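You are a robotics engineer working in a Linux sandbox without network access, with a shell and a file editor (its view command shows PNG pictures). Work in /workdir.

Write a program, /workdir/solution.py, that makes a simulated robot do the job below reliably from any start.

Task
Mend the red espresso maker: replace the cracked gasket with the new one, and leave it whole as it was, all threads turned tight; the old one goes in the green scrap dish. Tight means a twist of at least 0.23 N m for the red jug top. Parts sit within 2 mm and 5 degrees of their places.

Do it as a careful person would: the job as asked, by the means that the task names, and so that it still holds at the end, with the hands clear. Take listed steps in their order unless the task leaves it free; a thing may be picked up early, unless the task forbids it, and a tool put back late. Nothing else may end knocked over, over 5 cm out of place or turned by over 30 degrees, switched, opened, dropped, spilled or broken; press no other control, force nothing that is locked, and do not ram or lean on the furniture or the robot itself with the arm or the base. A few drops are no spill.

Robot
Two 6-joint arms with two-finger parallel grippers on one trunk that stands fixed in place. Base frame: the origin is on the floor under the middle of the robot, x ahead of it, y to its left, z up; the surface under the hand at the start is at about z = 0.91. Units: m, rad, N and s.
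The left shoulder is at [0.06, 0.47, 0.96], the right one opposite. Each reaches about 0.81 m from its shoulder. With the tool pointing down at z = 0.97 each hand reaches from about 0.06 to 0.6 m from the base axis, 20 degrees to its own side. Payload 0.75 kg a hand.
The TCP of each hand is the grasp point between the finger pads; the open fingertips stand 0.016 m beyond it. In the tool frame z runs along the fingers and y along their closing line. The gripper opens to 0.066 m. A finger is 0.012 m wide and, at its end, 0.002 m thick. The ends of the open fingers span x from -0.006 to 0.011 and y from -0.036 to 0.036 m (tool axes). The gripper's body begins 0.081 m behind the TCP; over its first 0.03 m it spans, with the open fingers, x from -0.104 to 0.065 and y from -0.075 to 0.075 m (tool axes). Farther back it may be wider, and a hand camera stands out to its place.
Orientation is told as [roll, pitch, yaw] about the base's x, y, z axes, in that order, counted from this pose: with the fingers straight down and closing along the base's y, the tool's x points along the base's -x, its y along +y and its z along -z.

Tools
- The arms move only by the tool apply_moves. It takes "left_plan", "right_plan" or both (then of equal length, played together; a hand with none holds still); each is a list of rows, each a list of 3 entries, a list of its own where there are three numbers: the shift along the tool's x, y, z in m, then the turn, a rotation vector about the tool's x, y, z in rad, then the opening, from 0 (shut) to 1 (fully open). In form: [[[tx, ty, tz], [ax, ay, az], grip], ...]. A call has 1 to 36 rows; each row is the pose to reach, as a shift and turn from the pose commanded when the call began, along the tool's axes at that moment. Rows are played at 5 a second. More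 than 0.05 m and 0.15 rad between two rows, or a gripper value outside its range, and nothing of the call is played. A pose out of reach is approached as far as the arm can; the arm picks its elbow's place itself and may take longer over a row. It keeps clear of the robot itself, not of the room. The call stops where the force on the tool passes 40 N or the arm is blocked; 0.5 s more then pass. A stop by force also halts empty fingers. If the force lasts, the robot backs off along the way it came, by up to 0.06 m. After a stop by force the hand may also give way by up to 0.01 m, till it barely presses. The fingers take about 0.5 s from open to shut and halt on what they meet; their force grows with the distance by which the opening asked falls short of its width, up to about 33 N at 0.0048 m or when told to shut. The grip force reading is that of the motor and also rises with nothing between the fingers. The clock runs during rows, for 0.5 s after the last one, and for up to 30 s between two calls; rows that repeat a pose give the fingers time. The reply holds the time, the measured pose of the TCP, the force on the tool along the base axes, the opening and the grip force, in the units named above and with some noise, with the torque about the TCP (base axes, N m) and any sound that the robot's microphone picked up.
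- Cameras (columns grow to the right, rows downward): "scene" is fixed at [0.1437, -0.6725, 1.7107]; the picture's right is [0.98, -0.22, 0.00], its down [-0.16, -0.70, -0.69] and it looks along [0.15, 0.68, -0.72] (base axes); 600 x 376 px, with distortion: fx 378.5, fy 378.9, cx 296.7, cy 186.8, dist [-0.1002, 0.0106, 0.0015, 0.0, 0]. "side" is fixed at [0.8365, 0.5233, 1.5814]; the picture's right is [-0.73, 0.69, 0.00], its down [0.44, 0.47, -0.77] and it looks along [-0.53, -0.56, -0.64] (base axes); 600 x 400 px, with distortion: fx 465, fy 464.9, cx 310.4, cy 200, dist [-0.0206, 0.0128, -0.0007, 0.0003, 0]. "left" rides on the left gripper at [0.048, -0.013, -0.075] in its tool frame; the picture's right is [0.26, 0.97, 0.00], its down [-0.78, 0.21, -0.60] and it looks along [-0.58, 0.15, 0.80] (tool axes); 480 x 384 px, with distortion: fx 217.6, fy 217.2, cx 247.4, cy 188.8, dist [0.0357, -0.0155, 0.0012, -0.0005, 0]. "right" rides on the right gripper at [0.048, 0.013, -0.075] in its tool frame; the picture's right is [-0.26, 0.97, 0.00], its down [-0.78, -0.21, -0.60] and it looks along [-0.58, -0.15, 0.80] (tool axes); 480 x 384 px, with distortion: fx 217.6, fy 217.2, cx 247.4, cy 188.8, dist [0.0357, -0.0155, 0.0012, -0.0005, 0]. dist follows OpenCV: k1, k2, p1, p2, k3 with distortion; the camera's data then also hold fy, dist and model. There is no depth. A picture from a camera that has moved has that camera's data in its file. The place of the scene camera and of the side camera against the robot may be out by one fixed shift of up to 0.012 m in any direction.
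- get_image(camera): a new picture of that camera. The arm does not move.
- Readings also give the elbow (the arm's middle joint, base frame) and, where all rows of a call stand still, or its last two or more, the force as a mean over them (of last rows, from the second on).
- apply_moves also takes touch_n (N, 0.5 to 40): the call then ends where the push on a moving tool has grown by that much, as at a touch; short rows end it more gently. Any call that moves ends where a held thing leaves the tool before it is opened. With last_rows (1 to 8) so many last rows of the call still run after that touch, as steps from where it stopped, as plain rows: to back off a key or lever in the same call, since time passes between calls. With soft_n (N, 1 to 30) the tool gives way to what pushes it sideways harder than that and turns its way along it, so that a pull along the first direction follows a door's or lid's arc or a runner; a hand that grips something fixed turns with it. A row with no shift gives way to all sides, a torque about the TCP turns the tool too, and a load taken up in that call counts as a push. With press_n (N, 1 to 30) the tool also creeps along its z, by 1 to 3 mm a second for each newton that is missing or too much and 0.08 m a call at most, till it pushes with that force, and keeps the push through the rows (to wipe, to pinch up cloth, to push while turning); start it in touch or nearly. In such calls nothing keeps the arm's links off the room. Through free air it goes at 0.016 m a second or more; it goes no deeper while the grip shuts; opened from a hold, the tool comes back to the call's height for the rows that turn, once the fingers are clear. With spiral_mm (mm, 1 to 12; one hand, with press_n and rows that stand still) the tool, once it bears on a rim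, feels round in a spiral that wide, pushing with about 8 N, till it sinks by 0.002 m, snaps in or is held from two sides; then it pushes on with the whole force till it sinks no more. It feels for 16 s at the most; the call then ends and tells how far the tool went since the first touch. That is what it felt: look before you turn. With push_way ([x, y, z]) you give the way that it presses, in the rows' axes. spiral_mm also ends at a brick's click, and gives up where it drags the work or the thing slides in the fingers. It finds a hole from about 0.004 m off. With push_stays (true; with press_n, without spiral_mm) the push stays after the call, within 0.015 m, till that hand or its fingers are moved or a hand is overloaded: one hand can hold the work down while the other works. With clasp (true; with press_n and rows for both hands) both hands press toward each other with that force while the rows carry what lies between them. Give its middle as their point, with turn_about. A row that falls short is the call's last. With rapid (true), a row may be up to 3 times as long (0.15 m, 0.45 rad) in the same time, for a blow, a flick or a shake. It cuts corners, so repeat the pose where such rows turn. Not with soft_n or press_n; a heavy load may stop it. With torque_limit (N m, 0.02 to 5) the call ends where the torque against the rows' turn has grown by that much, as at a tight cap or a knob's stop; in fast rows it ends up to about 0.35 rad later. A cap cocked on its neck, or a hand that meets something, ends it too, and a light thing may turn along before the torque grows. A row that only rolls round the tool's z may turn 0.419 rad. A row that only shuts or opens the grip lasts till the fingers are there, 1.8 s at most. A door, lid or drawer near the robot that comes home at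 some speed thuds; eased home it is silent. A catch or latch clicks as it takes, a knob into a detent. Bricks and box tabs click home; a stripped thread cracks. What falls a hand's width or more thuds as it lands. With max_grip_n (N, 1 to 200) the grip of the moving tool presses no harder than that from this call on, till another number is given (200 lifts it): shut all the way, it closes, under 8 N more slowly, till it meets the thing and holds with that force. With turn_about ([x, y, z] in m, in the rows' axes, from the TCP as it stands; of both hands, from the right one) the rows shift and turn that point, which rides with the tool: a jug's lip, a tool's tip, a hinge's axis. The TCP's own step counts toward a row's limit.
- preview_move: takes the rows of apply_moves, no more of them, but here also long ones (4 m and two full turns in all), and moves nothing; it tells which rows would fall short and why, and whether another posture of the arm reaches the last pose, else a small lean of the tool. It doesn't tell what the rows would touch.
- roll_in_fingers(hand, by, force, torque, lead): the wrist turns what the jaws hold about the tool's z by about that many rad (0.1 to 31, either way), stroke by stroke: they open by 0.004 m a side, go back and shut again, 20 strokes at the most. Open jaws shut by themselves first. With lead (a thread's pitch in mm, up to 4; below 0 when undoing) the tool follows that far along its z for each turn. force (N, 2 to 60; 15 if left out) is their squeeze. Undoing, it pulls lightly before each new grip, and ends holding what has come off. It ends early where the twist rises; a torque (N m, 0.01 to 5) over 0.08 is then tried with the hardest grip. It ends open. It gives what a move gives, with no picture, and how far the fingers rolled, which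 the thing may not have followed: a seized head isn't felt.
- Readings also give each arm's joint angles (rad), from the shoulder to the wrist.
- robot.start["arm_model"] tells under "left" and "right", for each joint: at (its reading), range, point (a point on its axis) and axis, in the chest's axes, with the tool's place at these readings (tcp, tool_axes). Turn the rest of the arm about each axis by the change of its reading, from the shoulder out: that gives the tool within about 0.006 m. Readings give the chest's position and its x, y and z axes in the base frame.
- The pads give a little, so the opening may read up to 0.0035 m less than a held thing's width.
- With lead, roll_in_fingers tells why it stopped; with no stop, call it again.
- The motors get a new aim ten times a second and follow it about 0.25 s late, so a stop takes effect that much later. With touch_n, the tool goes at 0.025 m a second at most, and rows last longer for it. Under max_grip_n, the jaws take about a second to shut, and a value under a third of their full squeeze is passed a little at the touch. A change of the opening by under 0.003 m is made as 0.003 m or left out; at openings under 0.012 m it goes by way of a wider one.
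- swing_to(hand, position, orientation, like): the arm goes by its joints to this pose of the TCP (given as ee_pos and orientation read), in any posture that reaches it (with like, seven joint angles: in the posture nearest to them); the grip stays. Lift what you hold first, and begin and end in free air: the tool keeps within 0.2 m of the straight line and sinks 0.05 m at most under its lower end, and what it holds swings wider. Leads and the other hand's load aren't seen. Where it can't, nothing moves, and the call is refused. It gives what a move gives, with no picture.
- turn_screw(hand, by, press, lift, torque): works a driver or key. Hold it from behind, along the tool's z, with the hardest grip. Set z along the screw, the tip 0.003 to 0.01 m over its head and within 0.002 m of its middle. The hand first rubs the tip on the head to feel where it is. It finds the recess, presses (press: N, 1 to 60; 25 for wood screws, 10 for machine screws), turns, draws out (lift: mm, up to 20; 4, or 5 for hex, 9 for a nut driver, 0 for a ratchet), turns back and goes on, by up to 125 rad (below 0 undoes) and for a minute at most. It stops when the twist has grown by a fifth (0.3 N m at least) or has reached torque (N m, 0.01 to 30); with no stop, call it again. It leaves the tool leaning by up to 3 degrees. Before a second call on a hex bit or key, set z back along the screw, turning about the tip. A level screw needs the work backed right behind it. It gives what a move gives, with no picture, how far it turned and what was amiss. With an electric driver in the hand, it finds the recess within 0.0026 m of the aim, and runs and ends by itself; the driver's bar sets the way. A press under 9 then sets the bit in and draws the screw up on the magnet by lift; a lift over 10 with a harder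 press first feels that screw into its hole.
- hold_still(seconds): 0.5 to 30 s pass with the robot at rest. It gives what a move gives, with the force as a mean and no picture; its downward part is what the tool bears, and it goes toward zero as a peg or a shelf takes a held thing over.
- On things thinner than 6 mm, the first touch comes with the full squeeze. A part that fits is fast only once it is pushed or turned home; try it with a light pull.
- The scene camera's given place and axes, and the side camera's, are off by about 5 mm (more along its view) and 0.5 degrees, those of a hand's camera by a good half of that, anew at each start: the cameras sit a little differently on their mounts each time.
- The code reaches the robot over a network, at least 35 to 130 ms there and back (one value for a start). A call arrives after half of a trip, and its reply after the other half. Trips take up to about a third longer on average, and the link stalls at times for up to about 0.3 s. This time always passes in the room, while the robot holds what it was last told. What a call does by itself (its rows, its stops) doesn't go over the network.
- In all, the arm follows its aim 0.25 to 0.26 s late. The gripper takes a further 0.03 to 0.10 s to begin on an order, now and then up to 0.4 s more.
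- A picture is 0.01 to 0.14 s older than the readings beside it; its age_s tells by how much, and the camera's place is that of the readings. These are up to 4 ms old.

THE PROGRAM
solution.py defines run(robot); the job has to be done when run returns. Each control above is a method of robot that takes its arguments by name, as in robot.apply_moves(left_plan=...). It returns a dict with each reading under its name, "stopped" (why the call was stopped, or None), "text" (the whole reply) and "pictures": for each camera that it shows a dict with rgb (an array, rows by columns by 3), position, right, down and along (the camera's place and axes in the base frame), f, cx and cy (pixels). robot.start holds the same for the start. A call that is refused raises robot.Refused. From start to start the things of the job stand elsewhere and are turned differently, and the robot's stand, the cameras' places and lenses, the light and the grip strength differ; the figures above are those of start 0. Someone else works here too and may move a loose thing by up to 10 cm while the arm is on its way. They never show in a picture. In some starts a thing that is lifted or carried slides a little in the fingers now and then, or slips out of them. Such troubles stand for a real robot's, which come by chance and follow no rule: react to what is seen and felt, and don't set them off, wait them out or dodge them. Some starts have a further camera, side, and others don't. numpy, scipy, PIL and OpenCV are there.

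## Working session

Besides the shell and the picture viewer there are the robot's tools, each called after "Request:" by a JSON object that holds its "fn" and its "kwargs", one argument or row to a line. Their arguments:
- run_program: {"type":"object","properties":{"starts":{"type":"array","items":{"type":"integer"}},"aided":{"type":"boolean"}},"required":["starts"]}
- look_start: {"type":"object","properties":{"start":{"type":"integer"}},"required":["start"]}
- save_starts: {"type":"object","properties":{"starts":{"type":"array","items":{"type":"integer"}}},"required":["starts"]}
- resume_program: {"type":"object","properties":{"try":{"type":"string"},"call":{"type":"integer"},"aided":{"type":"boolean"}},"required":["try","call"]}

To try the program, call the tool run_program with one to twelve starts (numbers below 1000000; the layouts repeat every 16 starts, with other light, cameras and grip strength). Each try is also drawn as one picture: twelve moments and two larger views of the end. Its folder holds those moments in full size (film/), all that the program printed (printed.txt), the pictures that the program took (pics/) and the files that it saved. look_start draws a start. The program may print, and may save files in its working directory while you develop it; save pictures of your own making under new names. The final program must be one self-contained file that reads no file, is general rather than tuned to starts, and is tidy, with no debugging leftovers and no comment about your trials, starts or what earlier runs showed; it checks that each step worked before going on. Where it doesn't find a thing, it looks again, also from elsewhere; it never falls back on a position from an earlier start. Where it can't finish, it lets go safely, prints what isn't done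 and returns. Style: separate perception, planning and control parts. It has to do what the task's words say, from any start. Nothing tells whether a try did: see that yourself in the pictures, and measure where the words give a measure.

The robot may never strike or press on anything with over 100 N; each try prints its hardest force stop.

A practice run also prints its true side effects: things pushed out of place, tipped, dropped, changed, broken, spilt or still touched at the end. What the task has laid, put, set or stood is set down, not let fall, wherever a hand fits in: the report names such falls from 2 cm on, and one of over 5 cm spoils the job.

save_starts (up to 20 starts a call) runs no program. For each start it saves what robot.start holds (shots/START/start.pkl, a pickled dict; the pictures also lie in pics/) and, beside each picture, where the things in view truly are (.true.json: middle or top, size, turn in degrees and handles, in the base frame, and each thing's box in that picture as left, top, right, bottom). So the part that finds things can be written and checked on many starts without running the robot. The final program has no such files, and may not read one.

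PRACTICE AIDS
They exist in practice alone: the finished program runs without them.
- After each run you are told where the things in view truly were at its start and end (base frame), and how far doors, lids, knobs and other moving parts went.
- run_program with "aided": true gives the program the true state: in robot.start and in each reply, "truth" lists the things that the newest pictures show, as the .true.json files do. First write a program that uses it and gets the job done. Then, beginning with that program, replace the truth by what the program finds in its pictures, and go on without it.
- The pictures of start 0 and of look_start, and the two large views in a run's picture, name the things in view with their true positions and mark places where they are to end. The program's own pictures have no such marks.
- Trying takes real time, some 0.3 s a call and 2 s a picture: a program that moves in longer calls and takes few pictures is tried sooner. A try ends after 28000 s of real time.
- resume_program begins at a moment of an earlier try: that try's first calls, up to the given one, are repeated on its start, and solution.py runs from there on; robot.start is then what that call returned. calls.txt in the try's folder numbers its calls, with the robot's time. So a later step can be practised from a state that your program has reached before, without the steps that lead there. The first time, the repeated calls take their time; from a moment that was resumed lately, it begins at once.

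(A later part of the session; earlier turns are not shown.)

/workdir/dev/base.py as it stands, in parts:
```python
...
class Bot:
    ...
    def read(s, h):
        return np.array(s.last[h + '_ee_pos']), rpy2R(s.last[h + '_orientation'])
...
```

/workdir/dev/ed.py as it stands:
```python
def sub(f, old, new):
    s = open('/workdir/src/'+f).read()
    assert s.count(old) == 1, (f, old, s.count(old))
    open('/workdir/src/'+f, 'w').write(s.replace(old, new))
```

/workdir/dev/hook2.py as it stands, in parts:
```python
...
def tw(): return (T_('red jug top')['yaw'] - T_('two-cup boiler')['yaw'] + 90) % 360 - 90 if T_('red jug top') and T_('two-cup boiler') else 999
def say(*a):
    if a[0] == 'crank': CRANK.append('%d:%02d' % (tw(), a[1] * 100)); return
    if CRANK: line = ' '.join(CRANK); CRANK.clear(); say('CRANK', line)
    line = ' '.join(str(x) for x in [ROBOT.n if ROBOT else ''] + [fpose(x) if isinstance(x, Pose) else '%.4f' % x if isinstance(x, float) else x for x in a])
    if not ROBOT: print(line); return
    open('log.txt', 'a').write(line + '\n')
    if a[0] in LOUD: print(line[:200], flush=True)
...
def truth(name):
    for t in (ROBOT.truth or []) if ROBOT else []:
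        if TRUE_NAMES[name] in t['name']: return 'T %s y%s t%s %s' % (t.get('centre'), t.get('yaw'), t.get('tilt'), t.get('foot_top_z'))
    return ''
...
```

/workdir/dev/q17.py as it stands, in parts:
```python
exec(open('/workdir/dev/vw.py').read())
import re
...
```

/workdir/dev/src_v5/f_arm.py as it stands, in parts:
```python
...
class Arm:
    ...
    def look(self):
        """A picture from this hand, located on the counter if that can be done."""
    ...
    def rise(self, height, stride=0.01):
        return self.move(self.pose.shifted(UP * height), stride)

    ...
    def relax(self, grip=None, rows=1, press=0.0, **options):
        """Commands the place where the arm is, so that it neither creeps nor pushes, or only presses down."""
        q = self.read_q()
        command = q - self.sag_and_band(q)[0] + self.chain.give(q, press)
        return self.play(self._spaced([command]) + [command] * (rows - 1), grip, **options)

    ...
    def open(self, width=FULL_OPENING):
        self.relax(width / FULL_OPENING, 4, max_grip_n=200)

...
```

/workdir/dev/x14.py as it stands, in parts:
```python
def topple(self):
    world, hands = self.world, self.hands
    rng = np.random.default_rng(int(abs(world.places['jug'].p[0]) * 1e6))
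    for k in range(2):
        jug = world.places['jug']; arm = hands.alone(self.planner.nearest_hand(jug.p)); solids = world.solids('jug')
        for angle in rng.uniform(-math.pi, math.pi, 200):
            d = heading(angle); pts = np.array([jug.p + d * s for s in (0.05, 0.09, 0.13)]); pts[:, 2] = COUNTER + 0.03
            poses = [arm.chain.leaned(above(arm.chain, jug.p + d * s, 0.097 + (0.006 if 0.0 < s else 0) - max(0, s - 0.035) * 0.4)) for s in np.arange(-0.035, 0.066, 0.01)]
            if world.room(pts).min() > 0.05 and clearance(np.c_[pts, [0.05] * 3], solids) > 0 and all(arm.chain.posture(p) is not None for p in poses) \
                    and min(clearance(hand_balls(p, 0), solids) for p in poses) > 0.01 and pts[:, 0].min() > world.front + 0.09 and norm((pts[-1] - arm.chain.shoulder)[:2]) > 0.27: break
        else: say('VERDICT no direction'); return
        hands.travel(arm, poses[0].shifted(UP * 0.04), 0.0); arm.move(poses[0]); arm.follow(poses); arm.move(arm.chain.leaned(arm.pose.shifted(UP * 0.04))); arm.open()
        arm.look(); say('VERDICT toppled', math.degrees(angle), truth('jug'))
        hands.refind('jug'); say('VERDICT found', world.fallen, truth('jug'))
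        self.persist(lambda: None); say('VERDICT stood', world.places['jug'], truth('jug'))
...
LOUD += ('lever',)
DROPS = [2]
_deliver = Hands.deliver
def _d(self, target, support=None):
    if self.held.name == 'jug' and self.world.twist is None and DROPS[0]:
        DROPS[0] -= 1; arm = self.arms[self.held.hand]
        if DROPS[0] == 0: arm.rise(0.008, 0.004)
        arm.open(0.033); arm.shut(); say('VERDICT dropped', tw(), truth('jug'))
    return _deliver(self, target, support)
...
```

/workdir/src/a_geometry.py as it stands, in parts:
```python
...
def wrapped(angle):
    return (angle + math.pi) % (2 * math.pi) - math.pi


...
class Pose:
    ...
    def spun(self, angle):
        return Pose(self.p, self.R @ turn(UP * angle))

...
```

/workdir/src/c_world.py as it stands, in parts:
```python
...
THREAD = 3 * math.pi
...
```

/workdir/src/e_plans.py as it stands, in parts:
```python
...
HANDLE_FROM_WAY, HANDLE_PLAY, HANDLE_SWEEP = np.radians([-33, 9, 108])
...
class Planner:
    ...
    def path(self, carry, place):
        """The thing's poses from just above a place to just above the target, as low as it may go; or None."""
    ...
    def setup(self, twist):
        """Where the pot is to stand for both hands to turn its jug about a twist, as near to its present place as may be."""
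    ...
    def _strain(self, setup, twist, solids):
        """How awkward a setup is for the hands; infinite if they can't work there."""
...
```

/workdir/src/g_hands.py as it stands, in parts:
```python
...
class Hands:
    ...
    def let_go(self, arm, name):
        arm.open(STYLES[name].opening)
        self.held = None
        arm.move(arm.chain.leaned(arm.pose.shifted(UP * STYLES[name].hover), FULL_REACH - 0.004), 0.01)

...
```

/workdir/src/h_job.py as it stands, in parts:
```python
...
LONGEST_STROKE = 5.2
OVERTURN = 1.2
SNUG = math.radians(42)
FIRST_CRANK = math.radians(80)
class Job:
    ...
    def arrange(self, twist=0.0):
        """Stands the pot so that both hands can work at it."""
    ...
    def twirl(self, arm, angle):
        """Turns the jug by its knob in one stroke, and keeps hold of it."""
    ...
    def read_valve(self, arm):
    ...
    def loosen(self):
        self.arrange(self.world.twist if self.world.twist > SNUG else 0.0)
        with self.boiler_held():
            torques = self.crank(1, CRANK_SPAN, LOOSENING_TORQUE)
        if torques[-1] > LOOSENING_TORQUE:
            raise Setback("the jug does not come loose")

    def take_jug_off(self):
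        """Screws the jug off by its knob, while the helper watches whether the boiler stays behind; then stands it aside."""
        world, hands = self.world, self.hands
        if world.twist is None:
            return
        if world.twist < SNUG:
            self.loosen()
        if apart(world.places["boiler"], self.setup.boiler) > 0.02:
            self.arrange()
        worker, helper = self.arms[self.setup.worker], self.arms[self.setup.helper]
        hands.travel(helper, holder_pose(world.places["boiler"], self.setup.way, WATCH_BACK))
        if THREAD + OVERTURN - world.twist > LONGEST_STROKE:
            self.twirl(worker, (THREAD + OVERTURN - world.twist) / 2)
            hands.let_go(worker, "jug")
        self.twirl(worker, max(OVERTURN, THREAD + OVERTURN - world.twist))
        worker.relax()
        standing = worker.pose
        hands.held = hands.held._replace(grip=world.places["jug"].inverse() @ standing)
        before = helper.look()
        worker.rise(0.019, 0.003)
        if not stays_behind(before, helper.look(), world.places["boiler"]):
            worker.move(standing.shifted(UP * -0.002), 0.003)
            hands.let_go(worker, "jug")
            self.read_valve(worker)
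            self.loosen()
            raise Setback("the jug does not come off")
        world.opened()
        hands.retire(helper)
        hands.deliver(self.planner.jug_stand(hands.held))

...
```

```bash
cd /workdir; cat src/g_hands.py; cat src/c_world.py
```

```text
# ----------------------------------------------------------------------------
# Control: fetching things and laying them down
# ----------------------------------------------------------------------------

PINCH_SLACK = np.array([0.002, 0.001, 0.00022, 0.03, 0.02, 0.06])
PINCH_WIDTHS = (0.0033, 0.005)
LEVER_SLACK, LEVER_FORCE = np.array([0.001, 0.002, 0.0015, 0.03, 0.03, 0.05]), 12
LIFT_STRIDE = 0.004


class Hands:
    """Both arms, moving things about."""

    def __init__(self, link, world):
        self.world = world
        self.arms = {hand: Arm(link, hand, world.counter) for hand in HANDS}
        self.planner = Planner(world, {hand: arm.chain for hand, arm in self.arms.items()})
        self.held = None  # The carry that is under way.
        self.pinch_depth = 0.0006

    def other(self, arm):
        return self.arms[HANDS[arm.hand == "left"]]

    # Empty hands

    def travel(self, arm, goal, opening=None):
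        """Brings the empty hand through free air to a pose."""
        errors = arm.errors[:6]
        last = arm.chain.posture(goal.shifted(-arm.errors[6:]), FULL_REACH)
        if last is None:
            raise Setback(f"the {arm.hand} arm does not reach")
        for q in plan_route(arm.chain, arm.read_q() + errors, last, arm.opening, self.world.solids(), self.other(arm).balls):
            arm.swing(q - errors)
        if opening is not None and abs(arm.opening - opening) > 0.003:
            arm.open(opening)

    def retire(self, arm):
        rest = lookouts(arm.hand)[-1]
        if norm(arm.pose.p - rest.p) > 0.03:
            self.travel(arm, rest)

    def alone(self, hand):
        """The arm of a hand, with the other one out of its way."""
        self.retire(self.other(self.arms[hand]))
        return self.arms[hand]

    def search(self, name):
        """Looks from many places for a thing that is not where it was thought to be."""
        for hand, pose in self.planner.vantages(name):
            with suppress(Setback):
                arm = self.alone(hand)
                self.travel(arm, pose, FULL_OPENING)
                view = arm.look()
                if self.world.refind_jug(view) if name == "jug" else self.world.recheck(name, view):
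                    return
        raise Trouble(f"the {name} is not to be found")

    def refind(self, name):
        """Searches for a thing. Whether the jug stands or lies is told by a second look, from right over it."""
        for _ in range(2 if name == "jug" else 1):
            self.search(name)

    def inspect(self, arm, name):
        """Looks at a thing, and gives its pose."""
        if not self.world.recheck(name, arm.look()):
            raise Missing(name)
        return as_it_lies(self.world.places[name])

    def confirm(self, arm, name):
        """Gives a thing's pose from a new look; a setback if it is not about as it was thought to be."""
        before = self.world.places[name]
        place = self.inspect(arm, name)
        step = before.step_to(place)
        if norm(step[:3]) > 0.015 or norm(step[3:5]) > 0.12 or abs(step[5]) > 0.35:
            raise Setback(f"the {name} has moved")
        return place

    # Gripping

    def approach(self, arm, name, grip):
        """Brings the open fingers to just over a thing, looking at it on the way in. Gives the tool's pose for the grip."""
        style = STYLES[name]
        self.travel(arm, (as_it_lies(self.world.places[name]) @ grip).shifted(UP * style.hover), style.opening)
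        near = (self.confirm(arm, name) @ grip).shifted(UP * style.near)
        arm.move(near)
        arm.settle(near, 3 * style.slack)
        return self.confirm(arm, name) @ grip

    def take(self, arm, name, grip):
        style = STYLES[name]
        arm.settle(self.approach(arm, name, grip), style.slack)
        self.world.touched()
        if not style.widths[0] < arm.shut(style.force) < style.widths[1]:
            self.let_go(arm, name)
            raise Setback(f"the fingers did not close rightly on the {name}")
        self.held = Carry(arm.hand, name, as_it_lies(self.world.places[name]).inverse() @ arm.pose, None)

    def let_go(self, arm, name):
        arm.open(STYLES[name].opening)
        self.held = None
        arm.move(arm.chain.leaned(arm.pose.shifted(UP * STYLES[name].hover), FULL_REACH - 0.004), 0.01)

    def unseat(self, name):
        """Frees a gasket from the funnel's lip, which leaves the fingers about a millimetre of its wall. They feel
        their way down to that, and lay the gasket askew on the lip, where it can be gripped well."""
        world, style = self.world, STYLES[name]
        hand, grip = self.planner.grip(name)
        arm = self.alone(hand)
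        self.approach(arm, name, grip)
        for _ in range(8):
            if world.off_seat(name) > 0.005:
                return
            ring = upright(*world.places[name].p[:2], SEATS[name], world.places[name].yaw)
            goal = (ring @ grip).shifted(UP * (style.depth - self.pinch_depth))
            arm.settle(goal, PINCH_SLACK, tries=30)
            width = arm.shut(style.force)
            say("pinch", self.pinch_depth, arm.pose.outward(FINGERTIP)[2] - COUNTER, width, arm.reading("grasp_force"))
            self.pinch_depth += 0.0003 if width < 0.0046 else -0.0003
            if PINCH_WIDTHS[0] < width < PINCH_WIDTHS[1]:
                shift = world.seat(name).p - ring.p + 0.009 * unit((ring.p - goal.outward(FINGERTIP)) * [1, 1, 0])
                lifted = goal.shifted(UP * 0.0045)
                arm.follow(between(arm.pose, lifted, 0.0015, 0.1) + between(lifted, lifted.shifted(shift), 0.002, 0.1))
            arm.open(style.opening)
            arm.rise(0.008)
            self.inspect(arm, name)
        raise Setback(f"the {name} does not come off its seat")

    def stand_up_jug(self):
        """Stands the jug up by its knob, if it has fallen over."""
        world, style = self.world, STYLES["jug"]
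        if world.fallen is None:
            return
        hand, lever = self.planner.lever()
        say("lever", hand, lever)
        arm = self.alone(hand)
        self.travel(arm, lever.hover(world.fallen, 0.04), style.opening)
        try:
            for back in (0.018, 0.0):
                if not world.recheck_fallen(arm.look()):
                    raise Missing("jug")
                arm.move(lever.hover(world.fallen, back), 0.006)
                arm.settle(lever.hover(world.fallen, back), LEVER_SLACK)
            if style.widths[0] - 0.002 < arm.shut(LEVER_FORCE) < style.widths[1] + 0.002:
                say("lever grip", arm.opening)
                arm.follow(lever.poses(world.fallen), 3)
        finally:
            say("lever end", arm.opening)
            self.let_go(arm, "jug")
        self.refind("jug")
        if world.fallen:
            raise Setback("the jug still lies on its side")

    # Carrying

    def _load_pose(self, arm):
        return arm.pose @ self.held.grip.inverse()

    def _guard(self, arm, stopped):
        """Checks that a move has left the thing in the fingers."""
        name = self.held.name
        if arm.opening < STYLES[name].widths[0] - 0.002:
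            self.world.dropped(name, self._load_pose(arm))
            self.let_go(arm, name)
            raise Missing(name)
        if stopped:
            raise Setback(f"the arm was stopped with the {name}")

    def _shift(self, arm, goal):
        if norm(goal.p - arm.pose.p) > 0.003:
            self._guard(arm, arm.move(goal))

    def _regard(self, arm):
        """Looks how the thing sits in the fingers."""
        view = arm.look()
        self._guard(arm, None)
        seen = self.world.sight_held(self.held.name, view, self._load_pose(arm), arm.pose.outward(FINGERTIP))
        if seen is not None:
            self.held = self.held._replace(grip=seen.inverse() @ arm.pose)
        return view

    def _tool_for(self, arm, pose):
        """The tool's pose that puts the thing at a pose; if that is out of reach, the thing stays tilted as it is."""
        goal, load = pose @ self.held.grip, self._load_pose(arm)
        if arm.chain.posture(goal, FULL_REACH) is None:
            return arm.pose.shifted(pose.p - load.p + UP * 0.03 * math.sin(load.tilt))
        return goal

    def _carry(self, arm, target):
        """Carries the thing to just above a target. Where it has to rise, it does so gently and straight up."""
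        self._guard(arm, None)
        poses = [self._load_pose(arm)]
        path = self.planner.path(self.held._replace(target=target), levelled(poses[0]))
        if path is None:
            raise Setback(f"there is no way to carry the {self.held.name}")
        for pose in path:
            if pose.height > poses[-1].height + 0.002:
                poses += between(poses[-1], poses[-1].shifted(UP * (pose.height - poses[-1].height)), LIFT_STRIDE, 1)
            poses += between(poses[-1], pose, 0.02, 0.16)
        self._guard(arm, arm.follow([pose @ self.held.grip for pose in poses[1:]]))

    def _glances(self, arm):
        """Poses from which the hand looks past the flat part in its fingers, at what lies under it."""
        back = unit(arm.pose.R[:, 0] * [-1, -1, 0])
        shifts = [0.035 * back, 0.035 * back + 0.02 * UP]
        if self.held.name in SHADES:
            shifts = [np.zeros(3), 0.012 * unit((arm.pose.p - self._load_pose(arm).p) * [1, 1, 0])] + shifts
        return [arm.chain.leaned(arm.pose.shifted(shift)) for shift in shifts]

    def _aim(self, arm, target, support):
        """The target, moved along with what the thing is to lie on."""
        world, over = self.world, arm.pose
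        if support is None or self.held.name == "jug":
            self._regard(arm)
            return target
        world.note(self.held.name, self._load_pose(arm))
        before = world.places[support]
        for pose in self._glances(arm):
            self._shift(arm, pose)
            if world.recheck(support, self._regard(arm)):
                break
        else:
            raise Missing(support)
        shift = world.places[support].p - before.p
        if norm(shift) > 0.02:
            raise Setback(f"the {support} has moved")
        self._shift(arm, over)
        return target.shifted(shift)

    def _lay(self, arm, target, exactly):
        """Lowers the thing to a target, and lets go."""
        name = self.held.name
        (self._stand if name == "jug" else self._lay_flat)(arm, target, exactly)
        self._guard(arm, None)
        self.let_go(arm, name)

    def _lay_flat(self, arm, target, exactly):
        style = STYLES[self.held.name]
        near = target.shifted(UP * (style.seat_near if exactly else 0.008))
        self._guard(arm, arm.move(self._tool_for(arm, near)))
        arm.settle(self._tool_for(arm, near), 3 * style.slack)
        if exactly:
            self._regard(arm)
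        drop = style.drop if exactly else 0.002
        arm.settle(self._tool_for(arm, target.shifted(UP * drop)), SEAT_SLACK if exactly else 2 * style.slack)

    def _line_up(self, arm, pose, slack):
        """Brings the jug to where the shoulder alone can lower it through a pose. Gives its collar's place in the hand."""
        collar = self.held.grip.inward(UP * COLLAR_HEIGHT)
        hover = arm.pose_at(arm.chain.hinged(arm.q_for(self._tool_for(arm, pose))[0], collar, 0.01))
        if norm(arm.miss(hover, collar)[:3]) > 0.003:
            self._guard(arm, arm.move(hover))
        arm.settle(hover, slack, collar, 30)
        return collar

    def _stand(self, arm, target, exactly):
        """Lowers the jug till it stands; a setback if it does so too early, or not at all. Its collar has less than a
        millimetre of play round the parts on the boiler, and must not push them aside."""
        level = target.shifted(UP * (STYLES["jug"].seat_near if exactly else 0.0))
        collar = self._line_up(arm, level, 5 * COLLAR_SLACK)
        if exactly:
            self._regard(arm)
            collar = self._line_up(arm, level, COLLAR_SLACK)
            self.world.lined_up = False
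        self._guard(arm, arm.hinge(collar, target.height - 0.004 - self._load_pose(arm).height))
        self._regard(arm)
        height = self._load_pose(arm).height - target.height
        say("jug height", height)
        if not -0.0025 < height < 0.0035:
            raise Setback("the jug does not come to stand")

    def deliver(self, target, support=None):
        """Carries the thing that is in the hand to a target, and lays it down there. If that fails, it goes back."""
        arm, name, world = self.arms[self.held.hand], self.held.name, self.world
        origin = levelled(world.places[name])
        if "boiler" in world.load(name):
            target = target.shifted(UP * (origin.height - target.height))
        try:
            self._carry(arm, target)
            target = self._aim(arm, target, support)
            self._lay(arm, target, support == "boiler")
        except Setback:
            if self.held:
                self._carry(arm, origin)
                self._lay(arm, origin, False)
                world.put(name, origin)
            raise
        world.put(name, target)
        arm.open()
        self.inspect(arm, name)

    def bring(self, name, targets, support=None, keep_turn=False):
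        """Brings a thing to one of the targets, the best first, by way of the other hand if need be."""
        for _ in range(5):
            carry, last_leg = self.planner.leg(name, targets, keep_turn)
            say("carry", name, carry.hand, last_leg, carry.target)
            self.take(self.alone(carry.hand), name, carry.grip)
            self.deliver(carry.target, support if last_leg else None)
            if last_leg:
                return self.arms[carry.hand]
        raise Setback(f"the {name} does not get to its place")

    def set_down(self):
        """Lowers whatever is still in a hand till it rests on something, and lets go."""
        if self.held:
            arm, name = self.arms[self.held.hand], self.held.name
            load = self._load_pose(arm)
            for height in np.arange(load.height, lying(self.world.load(name)[-1], load.p).height - 0.005, -0.004):
                arm.move(levelled(load).shifted(UP * (height - load.height)) @ self.held.grip)
                if self._load_pose(arm).height > height + 0.005:
                    break
            self.world.put(name, self._load_pose(arm))
            self.let_go(arm, name)




# ----------------------------------------------------------------------------
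# Perception: what is known of the whole scene
# ----------------------------------------------------------------------------

# Upright cylinders that cover each thing, in its own frame: x, bottom, top, radius.
RING_SOLIDS = [[0.0, -RING_THICKNESS, 0.0, RING_OUTER]]
SOLIDS = {"boiler": [[0.0, 0.0, 0.067, 0.039]],
          "jug": [[0.0, 0.049, 0.140, 0.038], [0.0, 0.140, 0.157, 0.009], [-0.040, 0.120, 0.131, 0.006],
                  [0.049, 0.114, 0.128, 0.008], [0.063, 0.077, 0.125, 0.007]],
          "plate": [[0.0, -0.0031, 0.0021, 0.028]],
          "old gasket": RING_SOLIDS,
          "new gasket": RING_SOLIDS,
          "dish": [[0.0, 0.0, 0.018, 0.070]],
          "box": [[x, 0.0, 0.024, 0.028] for x in (-0.025, 0.0, 0.025)]}
WORKTOP = np.array([[0.0, 0.0, 0.0, COUNTER, 10.0]])

# Heights of the floors that things are laid on, and of each part's frame in its seat on the boiler.
FLOORS = {"dish": 0.004, "box": 0.020}
SEATS = {"old gasket": 0.0625, "new gasket": 0.0625, "plate": 0.0644, "jug": 0.006}
FLAT_PARTS = ("old gasket", "new gasket", "plate")
SHADES = {"old gasket": brownness, "new gasket": whiteness}
THREAD = 3 * math.pi


def placed(shape, pose):
    """A thing's cylinders in the base frame: x, y, bottom, top, radius."""
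    shape = np.array(shape)
    feet = pose.outward(np.c_[shape[:, 0], np.zeros(len(shape)), shape[:, 1]])
    return np.c_[feet, feet[:, 2] + shape[:, 2] - shape[:, 1], shape[:, 3]]


def lying(name, place, floor=0.0):
    return upright(place[0], place[1], floor - SOLIDS[name][0][1])


def as_it_lies(pose):
    return pose if pose.tilt > ASKEW else levelled(pose)


def lies_as_seated(name, pose):
    return abs(pose.height - SEATS[name]) < 0.0015 and pose.tilt < 0.02


class World:
    """Where the things are, as far as the pictures have told."""

    def __init__(self):
        self.counter = CounterMap()
        self.places = {}
        self.twist = 0.0  # How far the jug is unscrewed from tight; None while it is off.
        self.shut_in = ["old gasket", "plate"]
        self.lined_up = False  # Whether the parts on the boiler are centred, and nothing has come near them since.
        self.home = None  # Where the boiler stood when the pot was first touched.
        self.fallen = None  # How the jug lies if it has fallen over; its place is then where it is to stand.
        self.room_map = None
        self.front = None  # The x of the counter's front edge.

    # What follows from the places

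    def solids(self, *without):
        return np.vstack([np.zeros((0, 5))] + [placed(SOLIDS[name], pose) for name, pose in self.places.items()
                                                if name not in without])

    def load(self, name):
        """The things that come along when this one is lifted."""
        return ["jug", "boiler"] if name == "jug" and self.twist is not None else [name]

    def seat(self, name):
        return self.places["boiler"].shifted(UP * SEATS[name])

    def off_seat(self, name):
        """How far a part that lies on the open boiler is from its middle; infinite if it lies elsewhere."""
        place = self.places.get(name)
        on_top = place is not None and abs(place.height - SEATS[name]) < 0.01
        return apart(place, self.places["boiler"]) if on_top else math.inf

    def stack(self):
        """The parts that lie on the open boiler, from the bottom up."""
        return [part for part in FLAT_PARTS if self.off_seat(part) < 0.02]

    def seated(self, name, slack=0.003):
        return self.off_seat(name) < slack and lies_as_seated(name, self.places[name])

    def in_dish(self, name):
        place = self.places[name]
        return apart(place, self.places["dish"]) < 0.03 and place.height < 0.012 and place.tilt < 0.1

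    def jug_on(self, boiler):
        """The jug's pose as it is now screwed on, for a pose of the boiler."""
        return boiler.shifted(UP * SEATS["jug"] * np.clip(self.twist / THREAD, 0, 1)).spun(self.twist)

    def chart(self):
        """Works out the room on the counter, with the things of the job thought away."""
        known = np.zeros(MAP_SHAPE, np.uint8)
        for x, y, _, _, radius in self.solids("jug"):
            column, row = (np.array([x, y]) - MAP_ORIGIN) / MAP_STEP
            cv2.circle(known, (round(column), round(row)), round((radius + 0.022) / MAP_STEP), 1, -1)
        bare = self.counter.bare(known)
        extent = cv2.fillConvexPoly(np.zeros_like(bare), cv2.convexHull(cv2.findNonZero(cv2.erode(bare, disc(8)))), 1)
        bare = cv2.morphologyEx(bare | known, cv2.MORPH_CLOSE, disc(12)) & cv2.dilate(extent, disc(5))
        self.front = MAP_ORIGIN[0] + MAP_STEP * np.median(bare.argmax(1)[bare.any(1)])
        self.room_map = cv2.distanceTransform(np.pad(bare[1:-1, 1:-1], 1), cv2.DIST_L2, 5) * MAP_STEP

    def room(self, points):
        """How far points are from the counter's edge and from everything that is no part of the job."""
        cells = (np.atleast_2d(points)[:, :2] - MAP_ORIGIN) / MAP_STEP
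        return map_coordinates(self.room_map, cells.T[::-1], order=0)

    # Changes

    def note(self, name, pose):
        if name == "jug" and self.twist is not None:
            self.places["boiler"] = upright(pose.p[0], pose.p[1], 0, pose.yaw - self.twist)
        elif name == "boiler":
            shift = pose.p - self.places["boiler"].p
            self.places.update({part: self.places[part].shifted(shift) for part in self.stack()})
        self.places[name] = pose

    def touched(self):
        self.home = self.home or self.places["boiler"]

    def turn_jug(self, angle):
        """Notes that the jug has been turned on its thread."""
        self.twist += angle
        self.places["jug"] = self.jug_on(self.places["boiler"])

    def opened(self):
        """Notes that the jug has come off, and lays bare the parts that were shut in."""
        self.twist = None
        self.places.update({name: self.seat(name) for name in self.shut_in})

    def put(self, name, pose):
        """Notes that a thing has been let go. A jug that stands on the boiler is at the start of its thread."""
        boiler = self.places["boiler"]
        if self.load(name) == ["jug"] and apart(pose, boiler) < 0.015:
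            self.shut_in = self.stack()
            for part in self.shut_in:
                del self.places[part]
            self.twist = THREAD + wrapped(pose.yaw - boiler.yaw - THREAD)
            self.places["jug"] = self.jug_on(boiler)
        else:
            self.note(name, pose)

    def dropped(self, name, pose):
        self.lined_up = False
        self.put(name, lying(self.load(name)[-1], pose.p).spun(pose.yaw))

    # Looking

    def discover(self, name):
        """Looks for a large thing in all the views of the map; tells whether it was seen."""
        views = self.counter.views
        sightings = [find_block(views, name)] if name in BLOCKS else (find_jug(view, None) for view in views[::-1])
        pose = next(filter(None, sightings), None)
        if pose is not None:
            self.note(name, pose)
        return pose is not None

    def sight_held(self, name, view, guess, fingertips):
        """The pose of a thing in the fingers, which may have slid from the guess; None if it isn't seen."""
        if name == "plate":
            return self.sight(name, view, guess, 0.008)
        if name in SHADES:
            spread = [0.0003, 0.0003, 0.0005, 0.1, 0.1, 0.1]
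            ring, share = fit_ring(view, SHADES[name], guess, spread, (9, 5, 2.5, 2), fingertips)
            return ring if share > RING_FIT else None
        jug, _, share = fit_edges(view, guess, [0.003, 0.003, 0.003, 0, 0, 0], jug_edges, (15, 8, 4, 3))
        return jug if share > 0.6 else None

    def sight(self, name, view, guess, reach):
        """A thing's pose in a view, within reach of the guess; None if it isn't seen there."""
        if name == "jug":
            return find_jug(view, guess)
        if name == "boiler":
            return find_funnel(view, guess, reach)
        if name in BLOCKS:
            pose = find_block([view], name)
            return guess if pose and apart(pose, guess) < 0.01 else pose
        pose = find_plate(view, guess, reach) if name == "plate" else find_ring(view, SHADES[name], guess, reach)
        return pose and pose.spun(guess.yaw - pose.yaw)

    def recheck(self, name, view):
        """Looks for a thing at its last known place, then wherever it may have come to lie; tells whether it was seen."""
        last = self.places[name]
        guesses = [(last, 0.015)]
        if name == "boiler":
            if self.stack():
                return self.recheck(self.stack()[-1], view)
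            guesses.append((last, 0.12))
        elif name in FLAT_PARTS:
            guesses += [(lying(name, last.p, floor), 0.13) for floor in (0.0, FLOORS["box"], LIP_HEIGHT)]
        for guess, reach in guesses:
            pose = self.sight(name, view, guess, reach)
            if pose is not None and self.room(pose.p)[0] > 0:
                if name in FLAT_PARTS and pose.height > 0.05:
                    self._note_boiler_under(name, pose, view)
                self.note(name, pose)
                return True
        return False

    def refind_jug(self, view):
        """Looks for the jug, which may have come off the boiler or fallen over; tells whether it was seen."""
        last = self.places["jug"]
        loose = self.twist is None or self.twist > THREAD - 1
        heights = [SEATS["jug"], -COLLAR_HEIGHT] if loose else [last.height]
        fits = (fit_upright_jug(view, upright(*last.p[:2], height, last.yaw)) for height in heights)
        jug, share = max(fits, key=lambda fit: fit[1])
        fallen, fallen_share = fit_fallen_jug(view)
        say("refind", jug, share, fallen, fallen_share)
        if fallen_share > max(share, FALLEN_FIT):
            jug = upright(*fallen.outward(FALLEN_MIDDLE)[:2], heights[-1], last.yaw)
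        elif share > JUG_FIT:
            jug, fallen = handle_yaw(view, jug), None
        else:
            return False
        on_boiler = jug.height > -COLLAR_HEIGHT / 2
        if on_boiler and self.twist is None and apart(jug, self.places["boiler"]) > 0.015:
            return False
        if self.twist is not None and not on_boiler:
            self.opened()
        self.fallen = fallen
        self.put("jug", jug)
        return True

    def recheck_fallen(self, view):
        """Corrects the fallen jug's pose from a close view; tells whether it lay there."""
        fallen, share = fit_fallen_jug(view, self.fallen)
        say("fallen", fallen, share)
        if share > FALLEN_FIT:
            self.fallen = fallen
        return share > 0.3

    def _note_boiler_under(self, name, pose, view):
        """The boiler is where its funnel shows through a gasket, or else right under a part that lies as if seated."""
        under = upright(*pose.p[:2], 0, self.places["boiler"].yaw)
        boiler = name in SHADES and find_funnel(view, under, 0.03) or lies_as_seated(name, pose) and under
        if boiler:
            self.note("boiler", boiler)

    def align(self, view):
        """Corrects the pot's place across the line of sight of a view from the side; tells whether it was there."""
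        jug = self.places["jug"]
        seen, _, share = fit_edges(view, jug, [0.003, 0.003, 0.003, 0, 0, 0], jug_edges, (12, 8, 4, 3))
        across = unit(np.cross(UP, jug.p - view.pose.p))
        if share > 0.4:
            self.note("jug", jug.shifted(across * (across @ (seen.p - jug.p))))
        return share > 0.4

    def read_valve(self, view):
        """Takes the boiler's turn from its valve, and the least twist that agrees with it; tells whether it did."""
        boiler = valve_yaw(view, self.places["boiler"])
        if boiler is not None:
            self.places["boiler"] = boiler
            if self.twist is not None:
                self.twist = math.pi / 2 + wrapped(self.places["jug"].yaw - boiler.yaw - math.pi / 2)
        return boiler is not None
```

```bash
cd /workdir; diff dev/src_v5/e_plans.py src/e_plans.py; diff dev/src_v5/h_job.py src/h_job.py; cat dev/ed.py; cat dev/final.py
```

```text
135a136,160
> # The edge on which the jug or the whole pot is tipped up: its radius, and how far it is below the knob.
> FEET = {"jug": (0.031, KNOB_HEIGHT - COLLAR_HEIGHT), "boiler": (0.0385, KNOB_HEIGHT)}
> STEEP = math.radians(35)
> 
> 
> class Lever(namedtuple("Lever", "lean swing flipped foot")):
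>     """A grip on a fallen jug's knob, with the tool leaning toward the jug. The knob rises straight up till the jug is
>     steep, and then tips it over the edge of its foot. The tool swings along as far as it can; for the rest, the knob
>     turns between the fingers."""
> 
>     def poses(self, fallen):
>         def from_edge(tilt):
>             return turn([0, tilt, 0]) @ [-self.foot[0], 0, self.foot[1]]
> 
>         poses = []
>         for tilt in np.linspace(FALLEN_TILT, 0, 21):
>             knob = from_edge(tilt) - [from_edge(max(tilt, STEEP))[0], 0, 0.003 * (tilt < STEEP)]
>             axes = tool_axes(0, self.lean - min(self.swing, FALLEN_TILT - tilt), 0) @ turn(UP * math.pi * self.flipped)
>             poses.append(fallen @ Pose(knob - axes @ KNOB_IN_HAND, axes))
>         return poses
> 
>     def hover(self, fallen, back):
>         return self.poses(fallen)[0] @ Pose(-UP * back)
> 
> 
168c193
< # to lie beyond the helper's fingertips, and the handle may sweep only so far to either side.
---
> # to lie beyond the helper's fingertips or between its fingers, and the handle may sweep only so far to either side.
175,176c200,201
< HANDLE_FROM_WAY = np.radians([-42, -24])
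< HANDLE_SWEEP = math.radians(108)
---
> HANDLE_FROM_WAY, HANDLE_PLAY, HANDLE_SWEEP = np.radians([-33, 9, 108])
> BOILER_FROM_WAY = np.radians(np.r_[-147:-32:6, 69:112:6])
233a259
>         beside = world.solids(*world.load(name)) if place.height < 0.0055 else solids
239,242c265,268
<                 room = clearance(hand_balls(tool, style.opening), solids)
<                 if room > 0.005:
<                     cost = 0.05 * abs(q[5]) + 20 * max(0, 0.025 - room) + 5 * max(0, chain.stretch(tool) - 0.55)
<                     found.append((cost, spin, q[5]))
---
>                 balls = hand_balls(tool, style.opening)
>                 if clearance(balls, solids) > 0.005:
>                     cramped = max(0, 0.025 - clearance(balls, beside))
>                     found.append((0.05 * abs(q[5]) + 20 * cramped + 5 * max(0, chain.stretch(tool) - 0.55), spin, q[5]))
295a322,324
>         carry = keep_turn and (self.part_turn(name, targets[0]) or self.relay(name, targets[0], False, 6))
>         if carry:
>             return carry, False
297a327,353
>     def part_turn(self, name, target):
>         """A carry that turns a thing where it stands, as far toward a target's turn as a hand can; or None."""
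>         place = levelled(self.world.places[name])
>         lacking = wrapped(target.yaw - place.yaw)
>         angles = [share * lacking for share in (1, 0.7, 0.5, 0.3) if abs(share * lacking) > 0.2]
>         return next(filter(None, (self.carry(hand, name, place.spun(angle), True) for angle in angles for hand in HANDS)), None)
> 
>     def lever(self):
>         """A hand and its way of standing up the fallen jug, with as wide a swing as it can make."""
>         world = self.world
>         load, options = world.load("jug"), []
>         solids = np.vstack([world.solids(*load), WORKTOP])
>         for swing in FALLEN_TILT * np.array([1, 0.85, 0.7, 0.55, 0.4, 0.25]):
>             for hand, lean, flipped in product(HANDS, np.arange(-0.1, 1.1, 0.12), (False, True)):
>                 lever, chain = Lever(lean, swing, flipped, FEET[load[-1]]), self.chains[hand]
>                 poses = [lever.hover(world.fallen, 0.04)] + lever.poses(world.fallen)
>                 postures = [chain.posture(pose) for pose in poses]
>                 if all(q is not None for q in postures) and np.abs(np.diff(postures, axis=0)).max() < 0.4:
>                     balls = np.vstack([hand_balls(pose, STYLES["jug"].opening) for pose in poses])
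>                     low = balls[(balls[:, 2] - balls[:, 3] < COUNTER + 0.045) & (balls[:, 0] > world.front + 0.04)]
>                     room = min(clearance(balls, solids), (world.room(low) - low[:, 3] + 0.02).min(initial=1.0))
>                     if room > 0.003:
>                         options.append((abs(lean - 0.7) + 20 * max(0, 0.02 - room), hand, lever))
>             if options:
>                 return min(options)[1:]
>         raise Trouble("no hand can stand the fallen jug up")
> 
307,308c363
<                 poses = (chain.leaned(above(chain, place, height)) for height in heights
<                          if height > 0.18 or place[0] < self.world.front + 0.03 or self.world.room(place)[0] > 0.02)
---
>                 poses = (chain.drawn_in(above(chain, place, height), 0.03 * (name == "jug")) for height in heights)
310c365,366
<                           if chain.posture(pose) is not None and clearance(hand_balls(pose), solids) > 0.015]
---
>                           if chain.posture(pose) is not None and clearance(hand_balls(pose), solids) > 0.015
>                           and (pose.height > 0.18 or pose.p[0] < self.world.front + 0.03 or self.world.room(pose.p)[0] > 0.02)]
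348,349c404,406
<     def setup(self):
<         """Where the pot is to stand for both hands to work at it, as near to its present place as may be."""
---
>     def setup(self, twist):
>         """Where the pot is to stand for both hands to turn its jug about a twist, as near to its present place as may be."""
>         from_way = min(BOILER_FROM_WAY, key=lambda angle: abs(wrapped(angle + twist - HANDLE_FROM_WAY)))
360,361c417,418
<                     as_it_is = k == 0 and HANDLE_FROM_WAY[0] <= wrapped(boiler.yaw - way) <= HANDLE_FROM_WAY[1]
<                     yaw = boiler.yaw if as_it_is else way + HANDLE_FROM_WAY.mean()
---
>                     as_it_is = k == 0 and abs(wrapped(boiler.yaw - way - from_way)) <= HANDLE_PLAY
>                     yaw = boiler.yaw if as_it_is else way + from_way
369c426
<             best = min(best, (cost + self._strain(setup, solids), setup), key=lambda option: option[0])
---
>             best = min(best, (cost + self._strain(setup, twist, solids), setup), key=lambda option: option[0])
374c431
<     def _strain(self, setup, solids):
---
>     def _strain(self, setup, twist, solids):
387c444
<             stroke, spanner = best_spanner(worker, boiler.spun(first), sense, abs(last - first))
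---
>             stroke, spanner = best_spanner(worker, boiler.spun(twist + first), sense, abs(last - first))
10c10
< SEALING_ATTEMPTS = 8
---
> STEP_ATTEMPTS, SEALING_ATTEMPTS = 10, 8
41a42
>         self.look_behind_pot()
69,74c70,82
<             hand, pose = further.pop(0)
<             arm = self.hands.alone(hand)
<             self.hands.travel(arm, arm.chain.leaned(pose))
<             view = arm.look()
<             if view.located:
<                 self.world.counter.add(view)
---
>             self.map_from(*further.pop(0))
> 
>     def map_from(self, hand, pose):
>         arm = self.hands.alone(hand)
>         self.hands.travel(arm, arm.chain.leaned(pose))
>         view = arm.look()
>         if view.located:
>             self.world.counter.add(view)
> 
>     def look_behind_pot(self):
>         place = self.world.places["jug"].p + [0.07, 0, 0]
>         arm = self.arms[self.planner.nearest_hand(place)]
>         self.map_from(arm.hand, arm.chain.drawn_in(above(arm.chain, place, 0.185)))
104c112
<     def arrange(self):
---
>     def arrange(self, twist=0.0):
107c115
<         self.setup = setup = self.planner.setup()
---
>         self.setup = setup = self.planner.setup(twist)
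189c197
<         self.arrange()
---
>         self.arrange(self.world.twist if self.world.twist > SNUG else 0.0)
219,220c227
<             if world.twist < FIRST_CRANK - 0.3:
<                 self.loosen()
---
>             self.loosen()
348c355
<         for attempts_left in reversed(range(6)):
---
>         for attempts_left in reversed(range(STEP_ATTEMPTS)):
349a357
>                 self.hands.stand_up_jug()
358c366
<                     self.hands.search(setback.name)
---
>                     self.hands.refind(setback.name)
def sub(f, old, new):
    s = open('/workdir/src/'+f).read()
    assert s.count(old) == 1, (f, old, s.count(old))
    open('/workdir/src/'+f, 'w').write(s.replace(old, new))
import glob, re
parts = [open(f).read().strip('\n') for f in sorted(glob.glob('/workdir/src/*.py'))]
text = '\n\n\n'.join(parts) + '\n'
text = re.sub(r'^ *say\(.*\)\n', '', text, flags=re.M)
assert 'say(' not in text
open('/workdir/solution.py', 'w').write(text)
```

```bash
cd /workdir; cat dev/hook2.py; sed -n 1,30p runs/057_start0/log.txt | cut -c1-200
```

```text
import pickle, time, glob, traceback, sys
np.set_printoptions(suppress=True, linewidth=200, precision=4)
class Logged:
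    def __init__(s, robot):
        s.r = robot; s.start = robot.start; s.Refused = robot.Refused; s.n = 0; s.pics = 0; s.truth = s.start.get('truth'); s.log = []
    def __getattr__(s, name):
        if name.startswith('__'): raise AttributeError(name)
        def f(**k):
            s.n += 1; s.pics += name == 'get_image'
            t0 = time.time(); r = getattr(s.r, name)(**k); SPENT[name] = SPENT.get(name, 0) + time.time() - t0
            s.log.append((s.n, name, {a: b for a, b in k.items() if 'plan' not in a}, {a: b for a, b in r.items() if a != 'pictures'}))
            if r.get('truth'): s.truth = r['truth']
            if r.get('stopped'): say('STOPPED', r['stopped'][:150])
            t = r.get('text', '')
            for line in t.splitlines():
                if 'sound' in line.lower() or 'heard' in line.lower() or 'microphone' in line.lower(): say('SOUND', line[:150])
            return r
        return f
    def __getstate__(s): return {'n': s.n, 'pics': s.pics}
    def __setstate__(s, d): s.__dict__.update(d)
ROBOT = None; VIEWS = []; SPENT = {}
def fmt(step): return '%s mm %s deg' % ((step[:3] * 1000).round(1), np.degrees(step[3:]).round(1))
def fpose(P): return '(%.1f %.1f h%.1f t%.1f y%.0f)' % (P.p[0] * 1000, P.p[1] * 1000, P.height * 1000, math.degrees(P.tilt), math.degrees(P.yaw))
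CRANK = []
def T_(key): return ([t for t in (ROBOT.truth or []) if key in t['name']] or [None])[0]
def tw(): return (T_('red jug top')['yaw'] - T_('two-cup boiler')['yaw'] + 90) % 360 - 90 if T_('red jug top') and T_('two-cup boiler') else 999
def say(*a):
    if a[0] == 'crank': CRANK.append('%d:%02d' % (tw(), a[1] * 100)); return
    if CRANK: line = ' '.join(CRANK); CRANK.clear(); say('CRANK', line)
    line = ' '.join(str(x) for x in [ROBOT.n if ROBOT else ''] + [fpose(x) if isinstance(x, Pose) else '%.4f' % x if isinstance(x, float) else x for x in a])
    if not ROBOT: print(line); return
    open('log.txt', 'a').write(line + '\n')
    if a[0] in LOUD: print(line[:200], flush=True)
LOUD = ('SETBACK', '== TROUBLE', 'STOPPED', 'SOUND', 'NOT SEALED', '== DONE', 'VERDICT')
TRUE_NAMES = {'jug': 'red jug top', 'boiler': 'two-cup boiler', 'plate': 'plate', 'old gasket': 'cracked', 'new gasket': 'new gasket', 'dish': 'dish', 'box': 'box'}
def truth(name):
    for t in (ROBOT.truth or []) if ROBOT else []:
        if TRUE_NAMES[name] in t['name']: return 'T %s y%s t%s %s' % (t.get('centre'), t.get('yaw'), t.get('tilt'), t.get('foot_top_z'))
    return ''
def _wrap(cls, name, after):
    old = getattr(cls, name)
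    def new(self, *a, **k):
        n = ROBOT.n if ROBOT else 0; r = old(self, *a, **k); after(self, a, r, n); return r
    setattr(cls, name, new)
def _look(arm, a, v, n):
    v.n = ROBOT.n; v.truth = ROBOT.truth; v.tool = arm.pose; c = View.__new__(View); c.__dict__.update(view_state(v)); pickle.dump(to_plain(c, {}), open('views.pk', 'ab'))
    if not v.located: say('   not located', arm.hand)
_wrap(Arm, 'look', _look)
_wrap(Arm, 'settle', lambda arm, a, r, n: (VERBOSE or not r or ROBOT.n - n > 9) and say('   settle', r, ROBOT.n - n, fmt(arm.miss(a[0], *a[2:3]))))
_wrap(Arm, 'shut', lambda arm, a, r, n: VERBOSE and say('   shut', r))
_wrap(World, 'recheck', lambda w, a, r, n: (VERBOSE or not r) and say('   recheck', a[0], r, w.places[a[0]], truth(a[0])))
_wrap(World, 'align', lambda w, a, r, n: (VERBOSE or not r) and say('   align', r, w.places['boiler'], truth('boiler')))
_wrap(World, 'sight_held', lambda w, a, r, n: (VERBOSE or not r) and say('   held', a[0], r, 'guess', a[2], truth(a[0])))
def view_state(v): return {k: x for k, x in v.__dict__.items() if k not in ('smooth', 'light', 'colour')}
def view_restore(v, d):
    v.__dict__.update(d); v.smooth = cv2.GaussianBlur(v.rgb.astype(np.float32), (0, 0), 0.6); v.light = v.smooth.mean(2); v.colour = v.smooth / (v.level * np.exp(v.tint))
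View.__getstate__ = view_state; View.__setstate__ = view_restore
class Dumper(pickle.Pickler):
    def persistent_id(s, o): return o.__name__ if isinstance(o, type) and globals().get(o.__name__) is o else None
class Loader(pickle.Unpickler):
    def persistent_load(s, n): return globals()[n]
def _flat(o): return (_make, (type(o).__name__,), o.__getstate__() if type(o).__name__ in ('View', 'Logged') else o.__dict__)
def to_plain(o, memo):
    n = type(o).__name__
    if id(o) in memo: return memo[id(o)]
    if globals().get(n) is type(o):
        if isinstance(o, tuple): return {'__tuple': n, 'v': [to_plain(x, memo) for x in o]}
        r = memo[id(o)] = {'__class': n}
        d = o.__getstate__() if n in ('View', 'Logged') else o.__dict__
        r['d'] = {k: (None if n == 'Link' and k == 'readings' else to_plain(x, memo)) for k, x in d.items()}; return r
    if isinstance(o, dict):
        r = memo[id(o)] = {}; r.update({k: to_plain(x, memo) for k, x in o.items()}); return r
    if isinstance(o, list): return [to_plain(x, memo) for x in o]
    return o
def from_plain(o, memo):
    if id(o) in memo: return memo[id(o)]
    if isinstance(o, dict):
        if '__tuple' in o: return globals()[o['__tuple']](*[from_plain(x, memo) for x in o['v']])
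        if '__class' in o:
            c = globals()[o['__class']]; r = memo[id(o)] = c.__new__(c); d = {k: from_plain(x, memo) for k, x in o['d'].items()}
            r.__setstate__(d) if o['__class'] in ('View', 'Logged') else r.__dict__.update(d); return r
        r = memo[id(o)] = {}; r.update({k: from_plain(x, memo) for k, x in o.items()}); return r
    if isinstance(o, list): return [from_plain(x, memo) for x in o]
    return o
def save(o, f): pickle.dump(to_plain(o, {}), open(f, 'wb'))
def fetch(f): return from_plain(pickle.load(open(f, 'rb')), {})
def run(robot):
    global ROBOT
    ROBOT = Logged(robot); t0 = time.time(); first = 0
    if RESUME and robot.start['clock'] > 1:
        import re
        for f in sorted(glob.glob('/workdir/runs/*/log.txt')):
            for m in re.finditer(r'== STEP (\d+) .* clock (\S+)', open(f).read()):
                if -0.1 < robot.start['clock'] - float(m[2]) < 4 and f.split('/')[3] in RESUME: first, folder = int(m[1]), f[:-8]
        print('RESUMED', folder, first); job = fetch(folder + '/state%d.pkl' % first)
        ROBOT.n = job.link.robot.n; job.link.robot = ROBOT; job.link.readings = robot.start
        job.world.__dict__.setdefault('home', job.__dict__.get('home')); job.hands.__dict__.setdefault('pinch_depth', 0.0002)
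    else: job = Job(ROBOT)
    try:
        for k, (what, step) in list(enumerate(job.steps()))[first:LAST + 1]:
            say('== STEP', k, what, 'pics', ROBOT.pics, '%.0fs' % (time.time() - t0), 'clock', job.link.readings['clock']); save(job, 'state%d.pkl' % k); job.persist(step)
        save(job, 'state%d.pkl' % (k + 1)); k < len(job.steps()) - 1 or job.withdraw(); say('== DONE', 'pics', ROBOT.pics, '%.0fs' % (time.time() - t0))
    except Trouble as e: say('== TROUBLE', e); print(''.join(traceback.format_tb(e.__traceback__)[-3:]))
    except Exception: traceback.print_exc(file=sys.stdout, limit=-4)
    finally:
        say('TIME %.0f cpu %.0f' % (time.time() - t0, time.process_time()), {a: round(b) for a, b in SPENT.items()})
        pickle.dump(ROBOT.log, open('log.pkl', 'wb')); save(job, 'stateX.pkl')
0 == STEP 0 find the things pics 0 0s clock 0.0000
14 size 1.0038 0.9364
17 == STEP 1 take the jug off pics 8 58s clock 23.2000
17 setup left (381.6 121.8 h0.0 t0.0 y44) 72.0000
37 holder 0.0627
80 CRANK 6:31 13:22 21:14 28:11 35:11 52:12 69:09 72:10
80    settle True 12 [ 0.1  0.2 -1. ] mm [ 0.4 -0.1 -0. ] deg
82 twirl 4.6902 0.1554
94 twirl 4.6902 0.1454
98 likeness 0.9958
101 VERDICT dropped 230.0000 T [0.382, 0.111, 1.019] y111.0 t0 [0.966, 1.073]
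103 SETBACK the jug is not where it was
107 refind (380.4 128.9 h5.7 t0.0 y-67) 0.8901 None 0.0000
109 refind (380.4 128.8 h5.8 t0.0 y-69) 0.8901 None 0.0000
128 twirl 1.2000 0.1654
132 likeness 0.3912
139 valve (378.7 129.4 h0.0 t0.0 y71) 234.4290
139 setup left (378.7 129.4 h0.0 t0.0 y105) 12.0000
139 carry jug left True (378.7 129.4 h2.6 t0.0 y-21)
156 jug height 0.0000
178 holder 0.0631
192 CRANK 231:87 232:22 231:51
192 STOPPED stopped in row 4 (right hand): the held thing left the tool; the commanded pose is now the measured one
199 CRANK 231:03 231:01
199 SETBACK the jug does not come off
204 SETBACK the jug has moved
204 setup left (395.0 150.0 h0.0 t0.0 y9) 42.0000
204 carry jug left True (395.0 150.0 h3.4 t0.0 y-44)
225 jug height 0.0008
242 twirl 2.6363 0.2217
```

```bash
cd /workdir; cp -r src dev/src_v6; cat > /tmp/e.py <<'EOF'
import sys; sys.path.insert(0, '/workdir/dev')
from ed import sub
sub('e_plans.py', "beyond the helper's fingertips or between its fingers, and", "beyond the helper's fingertips, and")
sub('e_plans.py', """HANDLE_FROM_WAY, HANDLE_PLAY, HANDLE_SWEEP = np.radians([-33, 9, 108])
BOILER_FROM_WAY = np.radians(np.r_[-147:-32:6, 69:112:6])
""", """HANDLE_FROM_WAY = np.radians([-42, -24])
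HANDLE_SWEEP = math.radians(108)
""")
sub('e_plans.py', '''    def setup(self, twist):
        """Where the pot is to stand for both hands to turn its jug about a twist, as near to its present place as may be."""
        from_way = min(BOILER_FROM_WAY, key=lambda angle: abs(wrapped(angle + twist - HANDLE_FROM_WAY)))
''', '''    def setup(self):
        """Where the pot is to stand for both hands to work at it, as near to its present place as may be."""
''')
sub('e_plans.py', '''k == 0 and abs(wrapped(boiler.yaw - way - from_way)) <= HANDLE_PLAY''', '''k == 0 and HANDLE_FROM_WAY[0] <= wrapped(boiler.yaw - way) <= HANDLE_FROM_WAY[1]''')
sub('e_plans.py', '''else way + from_way''', '''else way + HANDLE_FROM_WAY.mean()''')
sub('e_plans.py', '''self._strain(setup, twist, solids)''', '''self._strain(setup, solids)''')
sub('e_plans.py', '''def _strain(self, setup, twist, solids)''', '''def _strain(self, setup, solids)''')
sub('e_plans.py', '''boiler.spun(twist + first)''', '''boiler.spun(first)''')
sub('h_job.py', 'def arrange(self, twist=0.0):', 'def arrange(self):')
sub('h_job.py', 'self.planner.setup(twist)', 'self.planner.setup()')
sub('h_job.py', 'self.arrange(self.world.twist if self.world.twist > SNUG else 0.0)', 'self.arrange()')
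sub('h_job.py', '''        if THREAD + OVERTURN - world.twist > LONGEST_STROKE:
            self.twirl(worker, (THREAD + OVERTURN - world.twist) / 2)
            hands.let_go(worker, "jug")
        self.twirl(worker, max(OVERTURN, THREAD + OVERTURN - world.twist))
        worker.relax()
''', '''        self.spin_up(worker)
        worker.relax()
''')
sub('h_job.py', '''            self.read_valve(worker)
            self.loosen()
''', '''            self.read_valve(worker)
            if world.twist < FIRST_CRANK - 0.3:
                self.loosen()
''')
sub('h_job.py', '''    def take_jug_off(self):
''', '''    def spin_up(self, arm):
        """Screws the jug up by its knob, past the end of its thread, and keeps hold of it. A jug that is far up already
        may be caught on the thread's start, so it is first turned in a little."""
        world, free = self.world, max(THREAD, self.world.twist) + OVERTURN
        if world.twist > FIRST_CRANK + 1:
            self.twirl(arm, -min(RUN_IN, world.twist - FIRST_CRANK))
            self.hands.let_go(arm, "jug")
        if free - world.twist > LONGEST_STROKE:
            self.twirl(arm, (free - world.twist) / 2)
            self.hands.let_go(arm, "jug")
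        self.twirl(arm, free - world.twist)

    def take_jug_off(self):
''')
sub('h_job.py', 'OVERTURN = 1.2\n', 'OVERTURN, RUN_IN = 1.2, 3.6\n')
EOF
python3 /tmp/e.py; diff dev/src_v5/e_plans.py src/e_plans.py | grep -c '^[<>]'; grep -n "def screw" -A22 src/f_arm.py
cat > dev/x15.py <<'EOF'
exec(open('/workdir/dev/x14.py').read().replace('range(2):', 'range(1):').replace('> 1000', '> 520').replace('DROPS = [2]', 'DROPS = [1]').replace('if DROPS[0] == 0: arm.rise(0.008, 0.004)', 'pass')) if False else None
EOF
sed -e 's/for k in range(2):/for k in range(1):/' -e 's/> 1000/> 560/' dev/x14.py > dev/x15.py
cat >> dev/x15.py <<'EOF'
_tw = Job.twirl
def _t(self, arm, angle):
    _tw(self, arm, angle); arm.look(); say('VERDICT twirled', angle, tw(), truth('jug'))
Job.twirl = _t
EOF
dev/mk.sh 0 None 99 dev/x15.py
```

```text
70
180:    def screw(self, angle, rise, press):
181-        """Rolls the wrist about the vertical, while the tool presses down and rises with a thread."""
182-        first = self.read_q()
183-        last = self.q_for(self.pose.shifted(UP * rise))[0]
184-        last[5] += math.copysign(angle, angle * self.chain.jacobian(first)[1][5, 5])
185-        lead = self.chain.give(first, press) - self.sag_and_band(first)[0]
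186-        return self.play(self._spaced([first + lead] * 2 + [last + lead] * 2))
187-
188-    def swing(self, q):
189-        """Goes by the joints to these angles; this also fixes the commanded pose anew."""
190-        command = self._led([q])[0]
191-        pose = self.chain.pose(command)
192-        orientation = Rotation.from_matrix(pose.R @ TOOL_DOWN).as_euler("xyz")
193-        reply = self.link.call("swing_to", hand=self.hand, position=pose.p.tolist(), orientation=orientation.tolist(),
194-                               like=np.insert(command, 2, 0.0).tolist())
195-        self.command = self.read_q() if reply["stopped"] else command
196-        if reply["stopped"]:
197-            raise Setback(f"the {self.hand} arm was stopped")
198-
199-    def relax(self, grip=None, rows=1, press=0.0, **options):
200-        """Commands the place where the arm is, so that it neither creeps nor pushes, or only presses down."""
201-        q = self.read_q()
202-        command = q - self.sag_and_band(q)[0] + self.chain.give(q, press)
```

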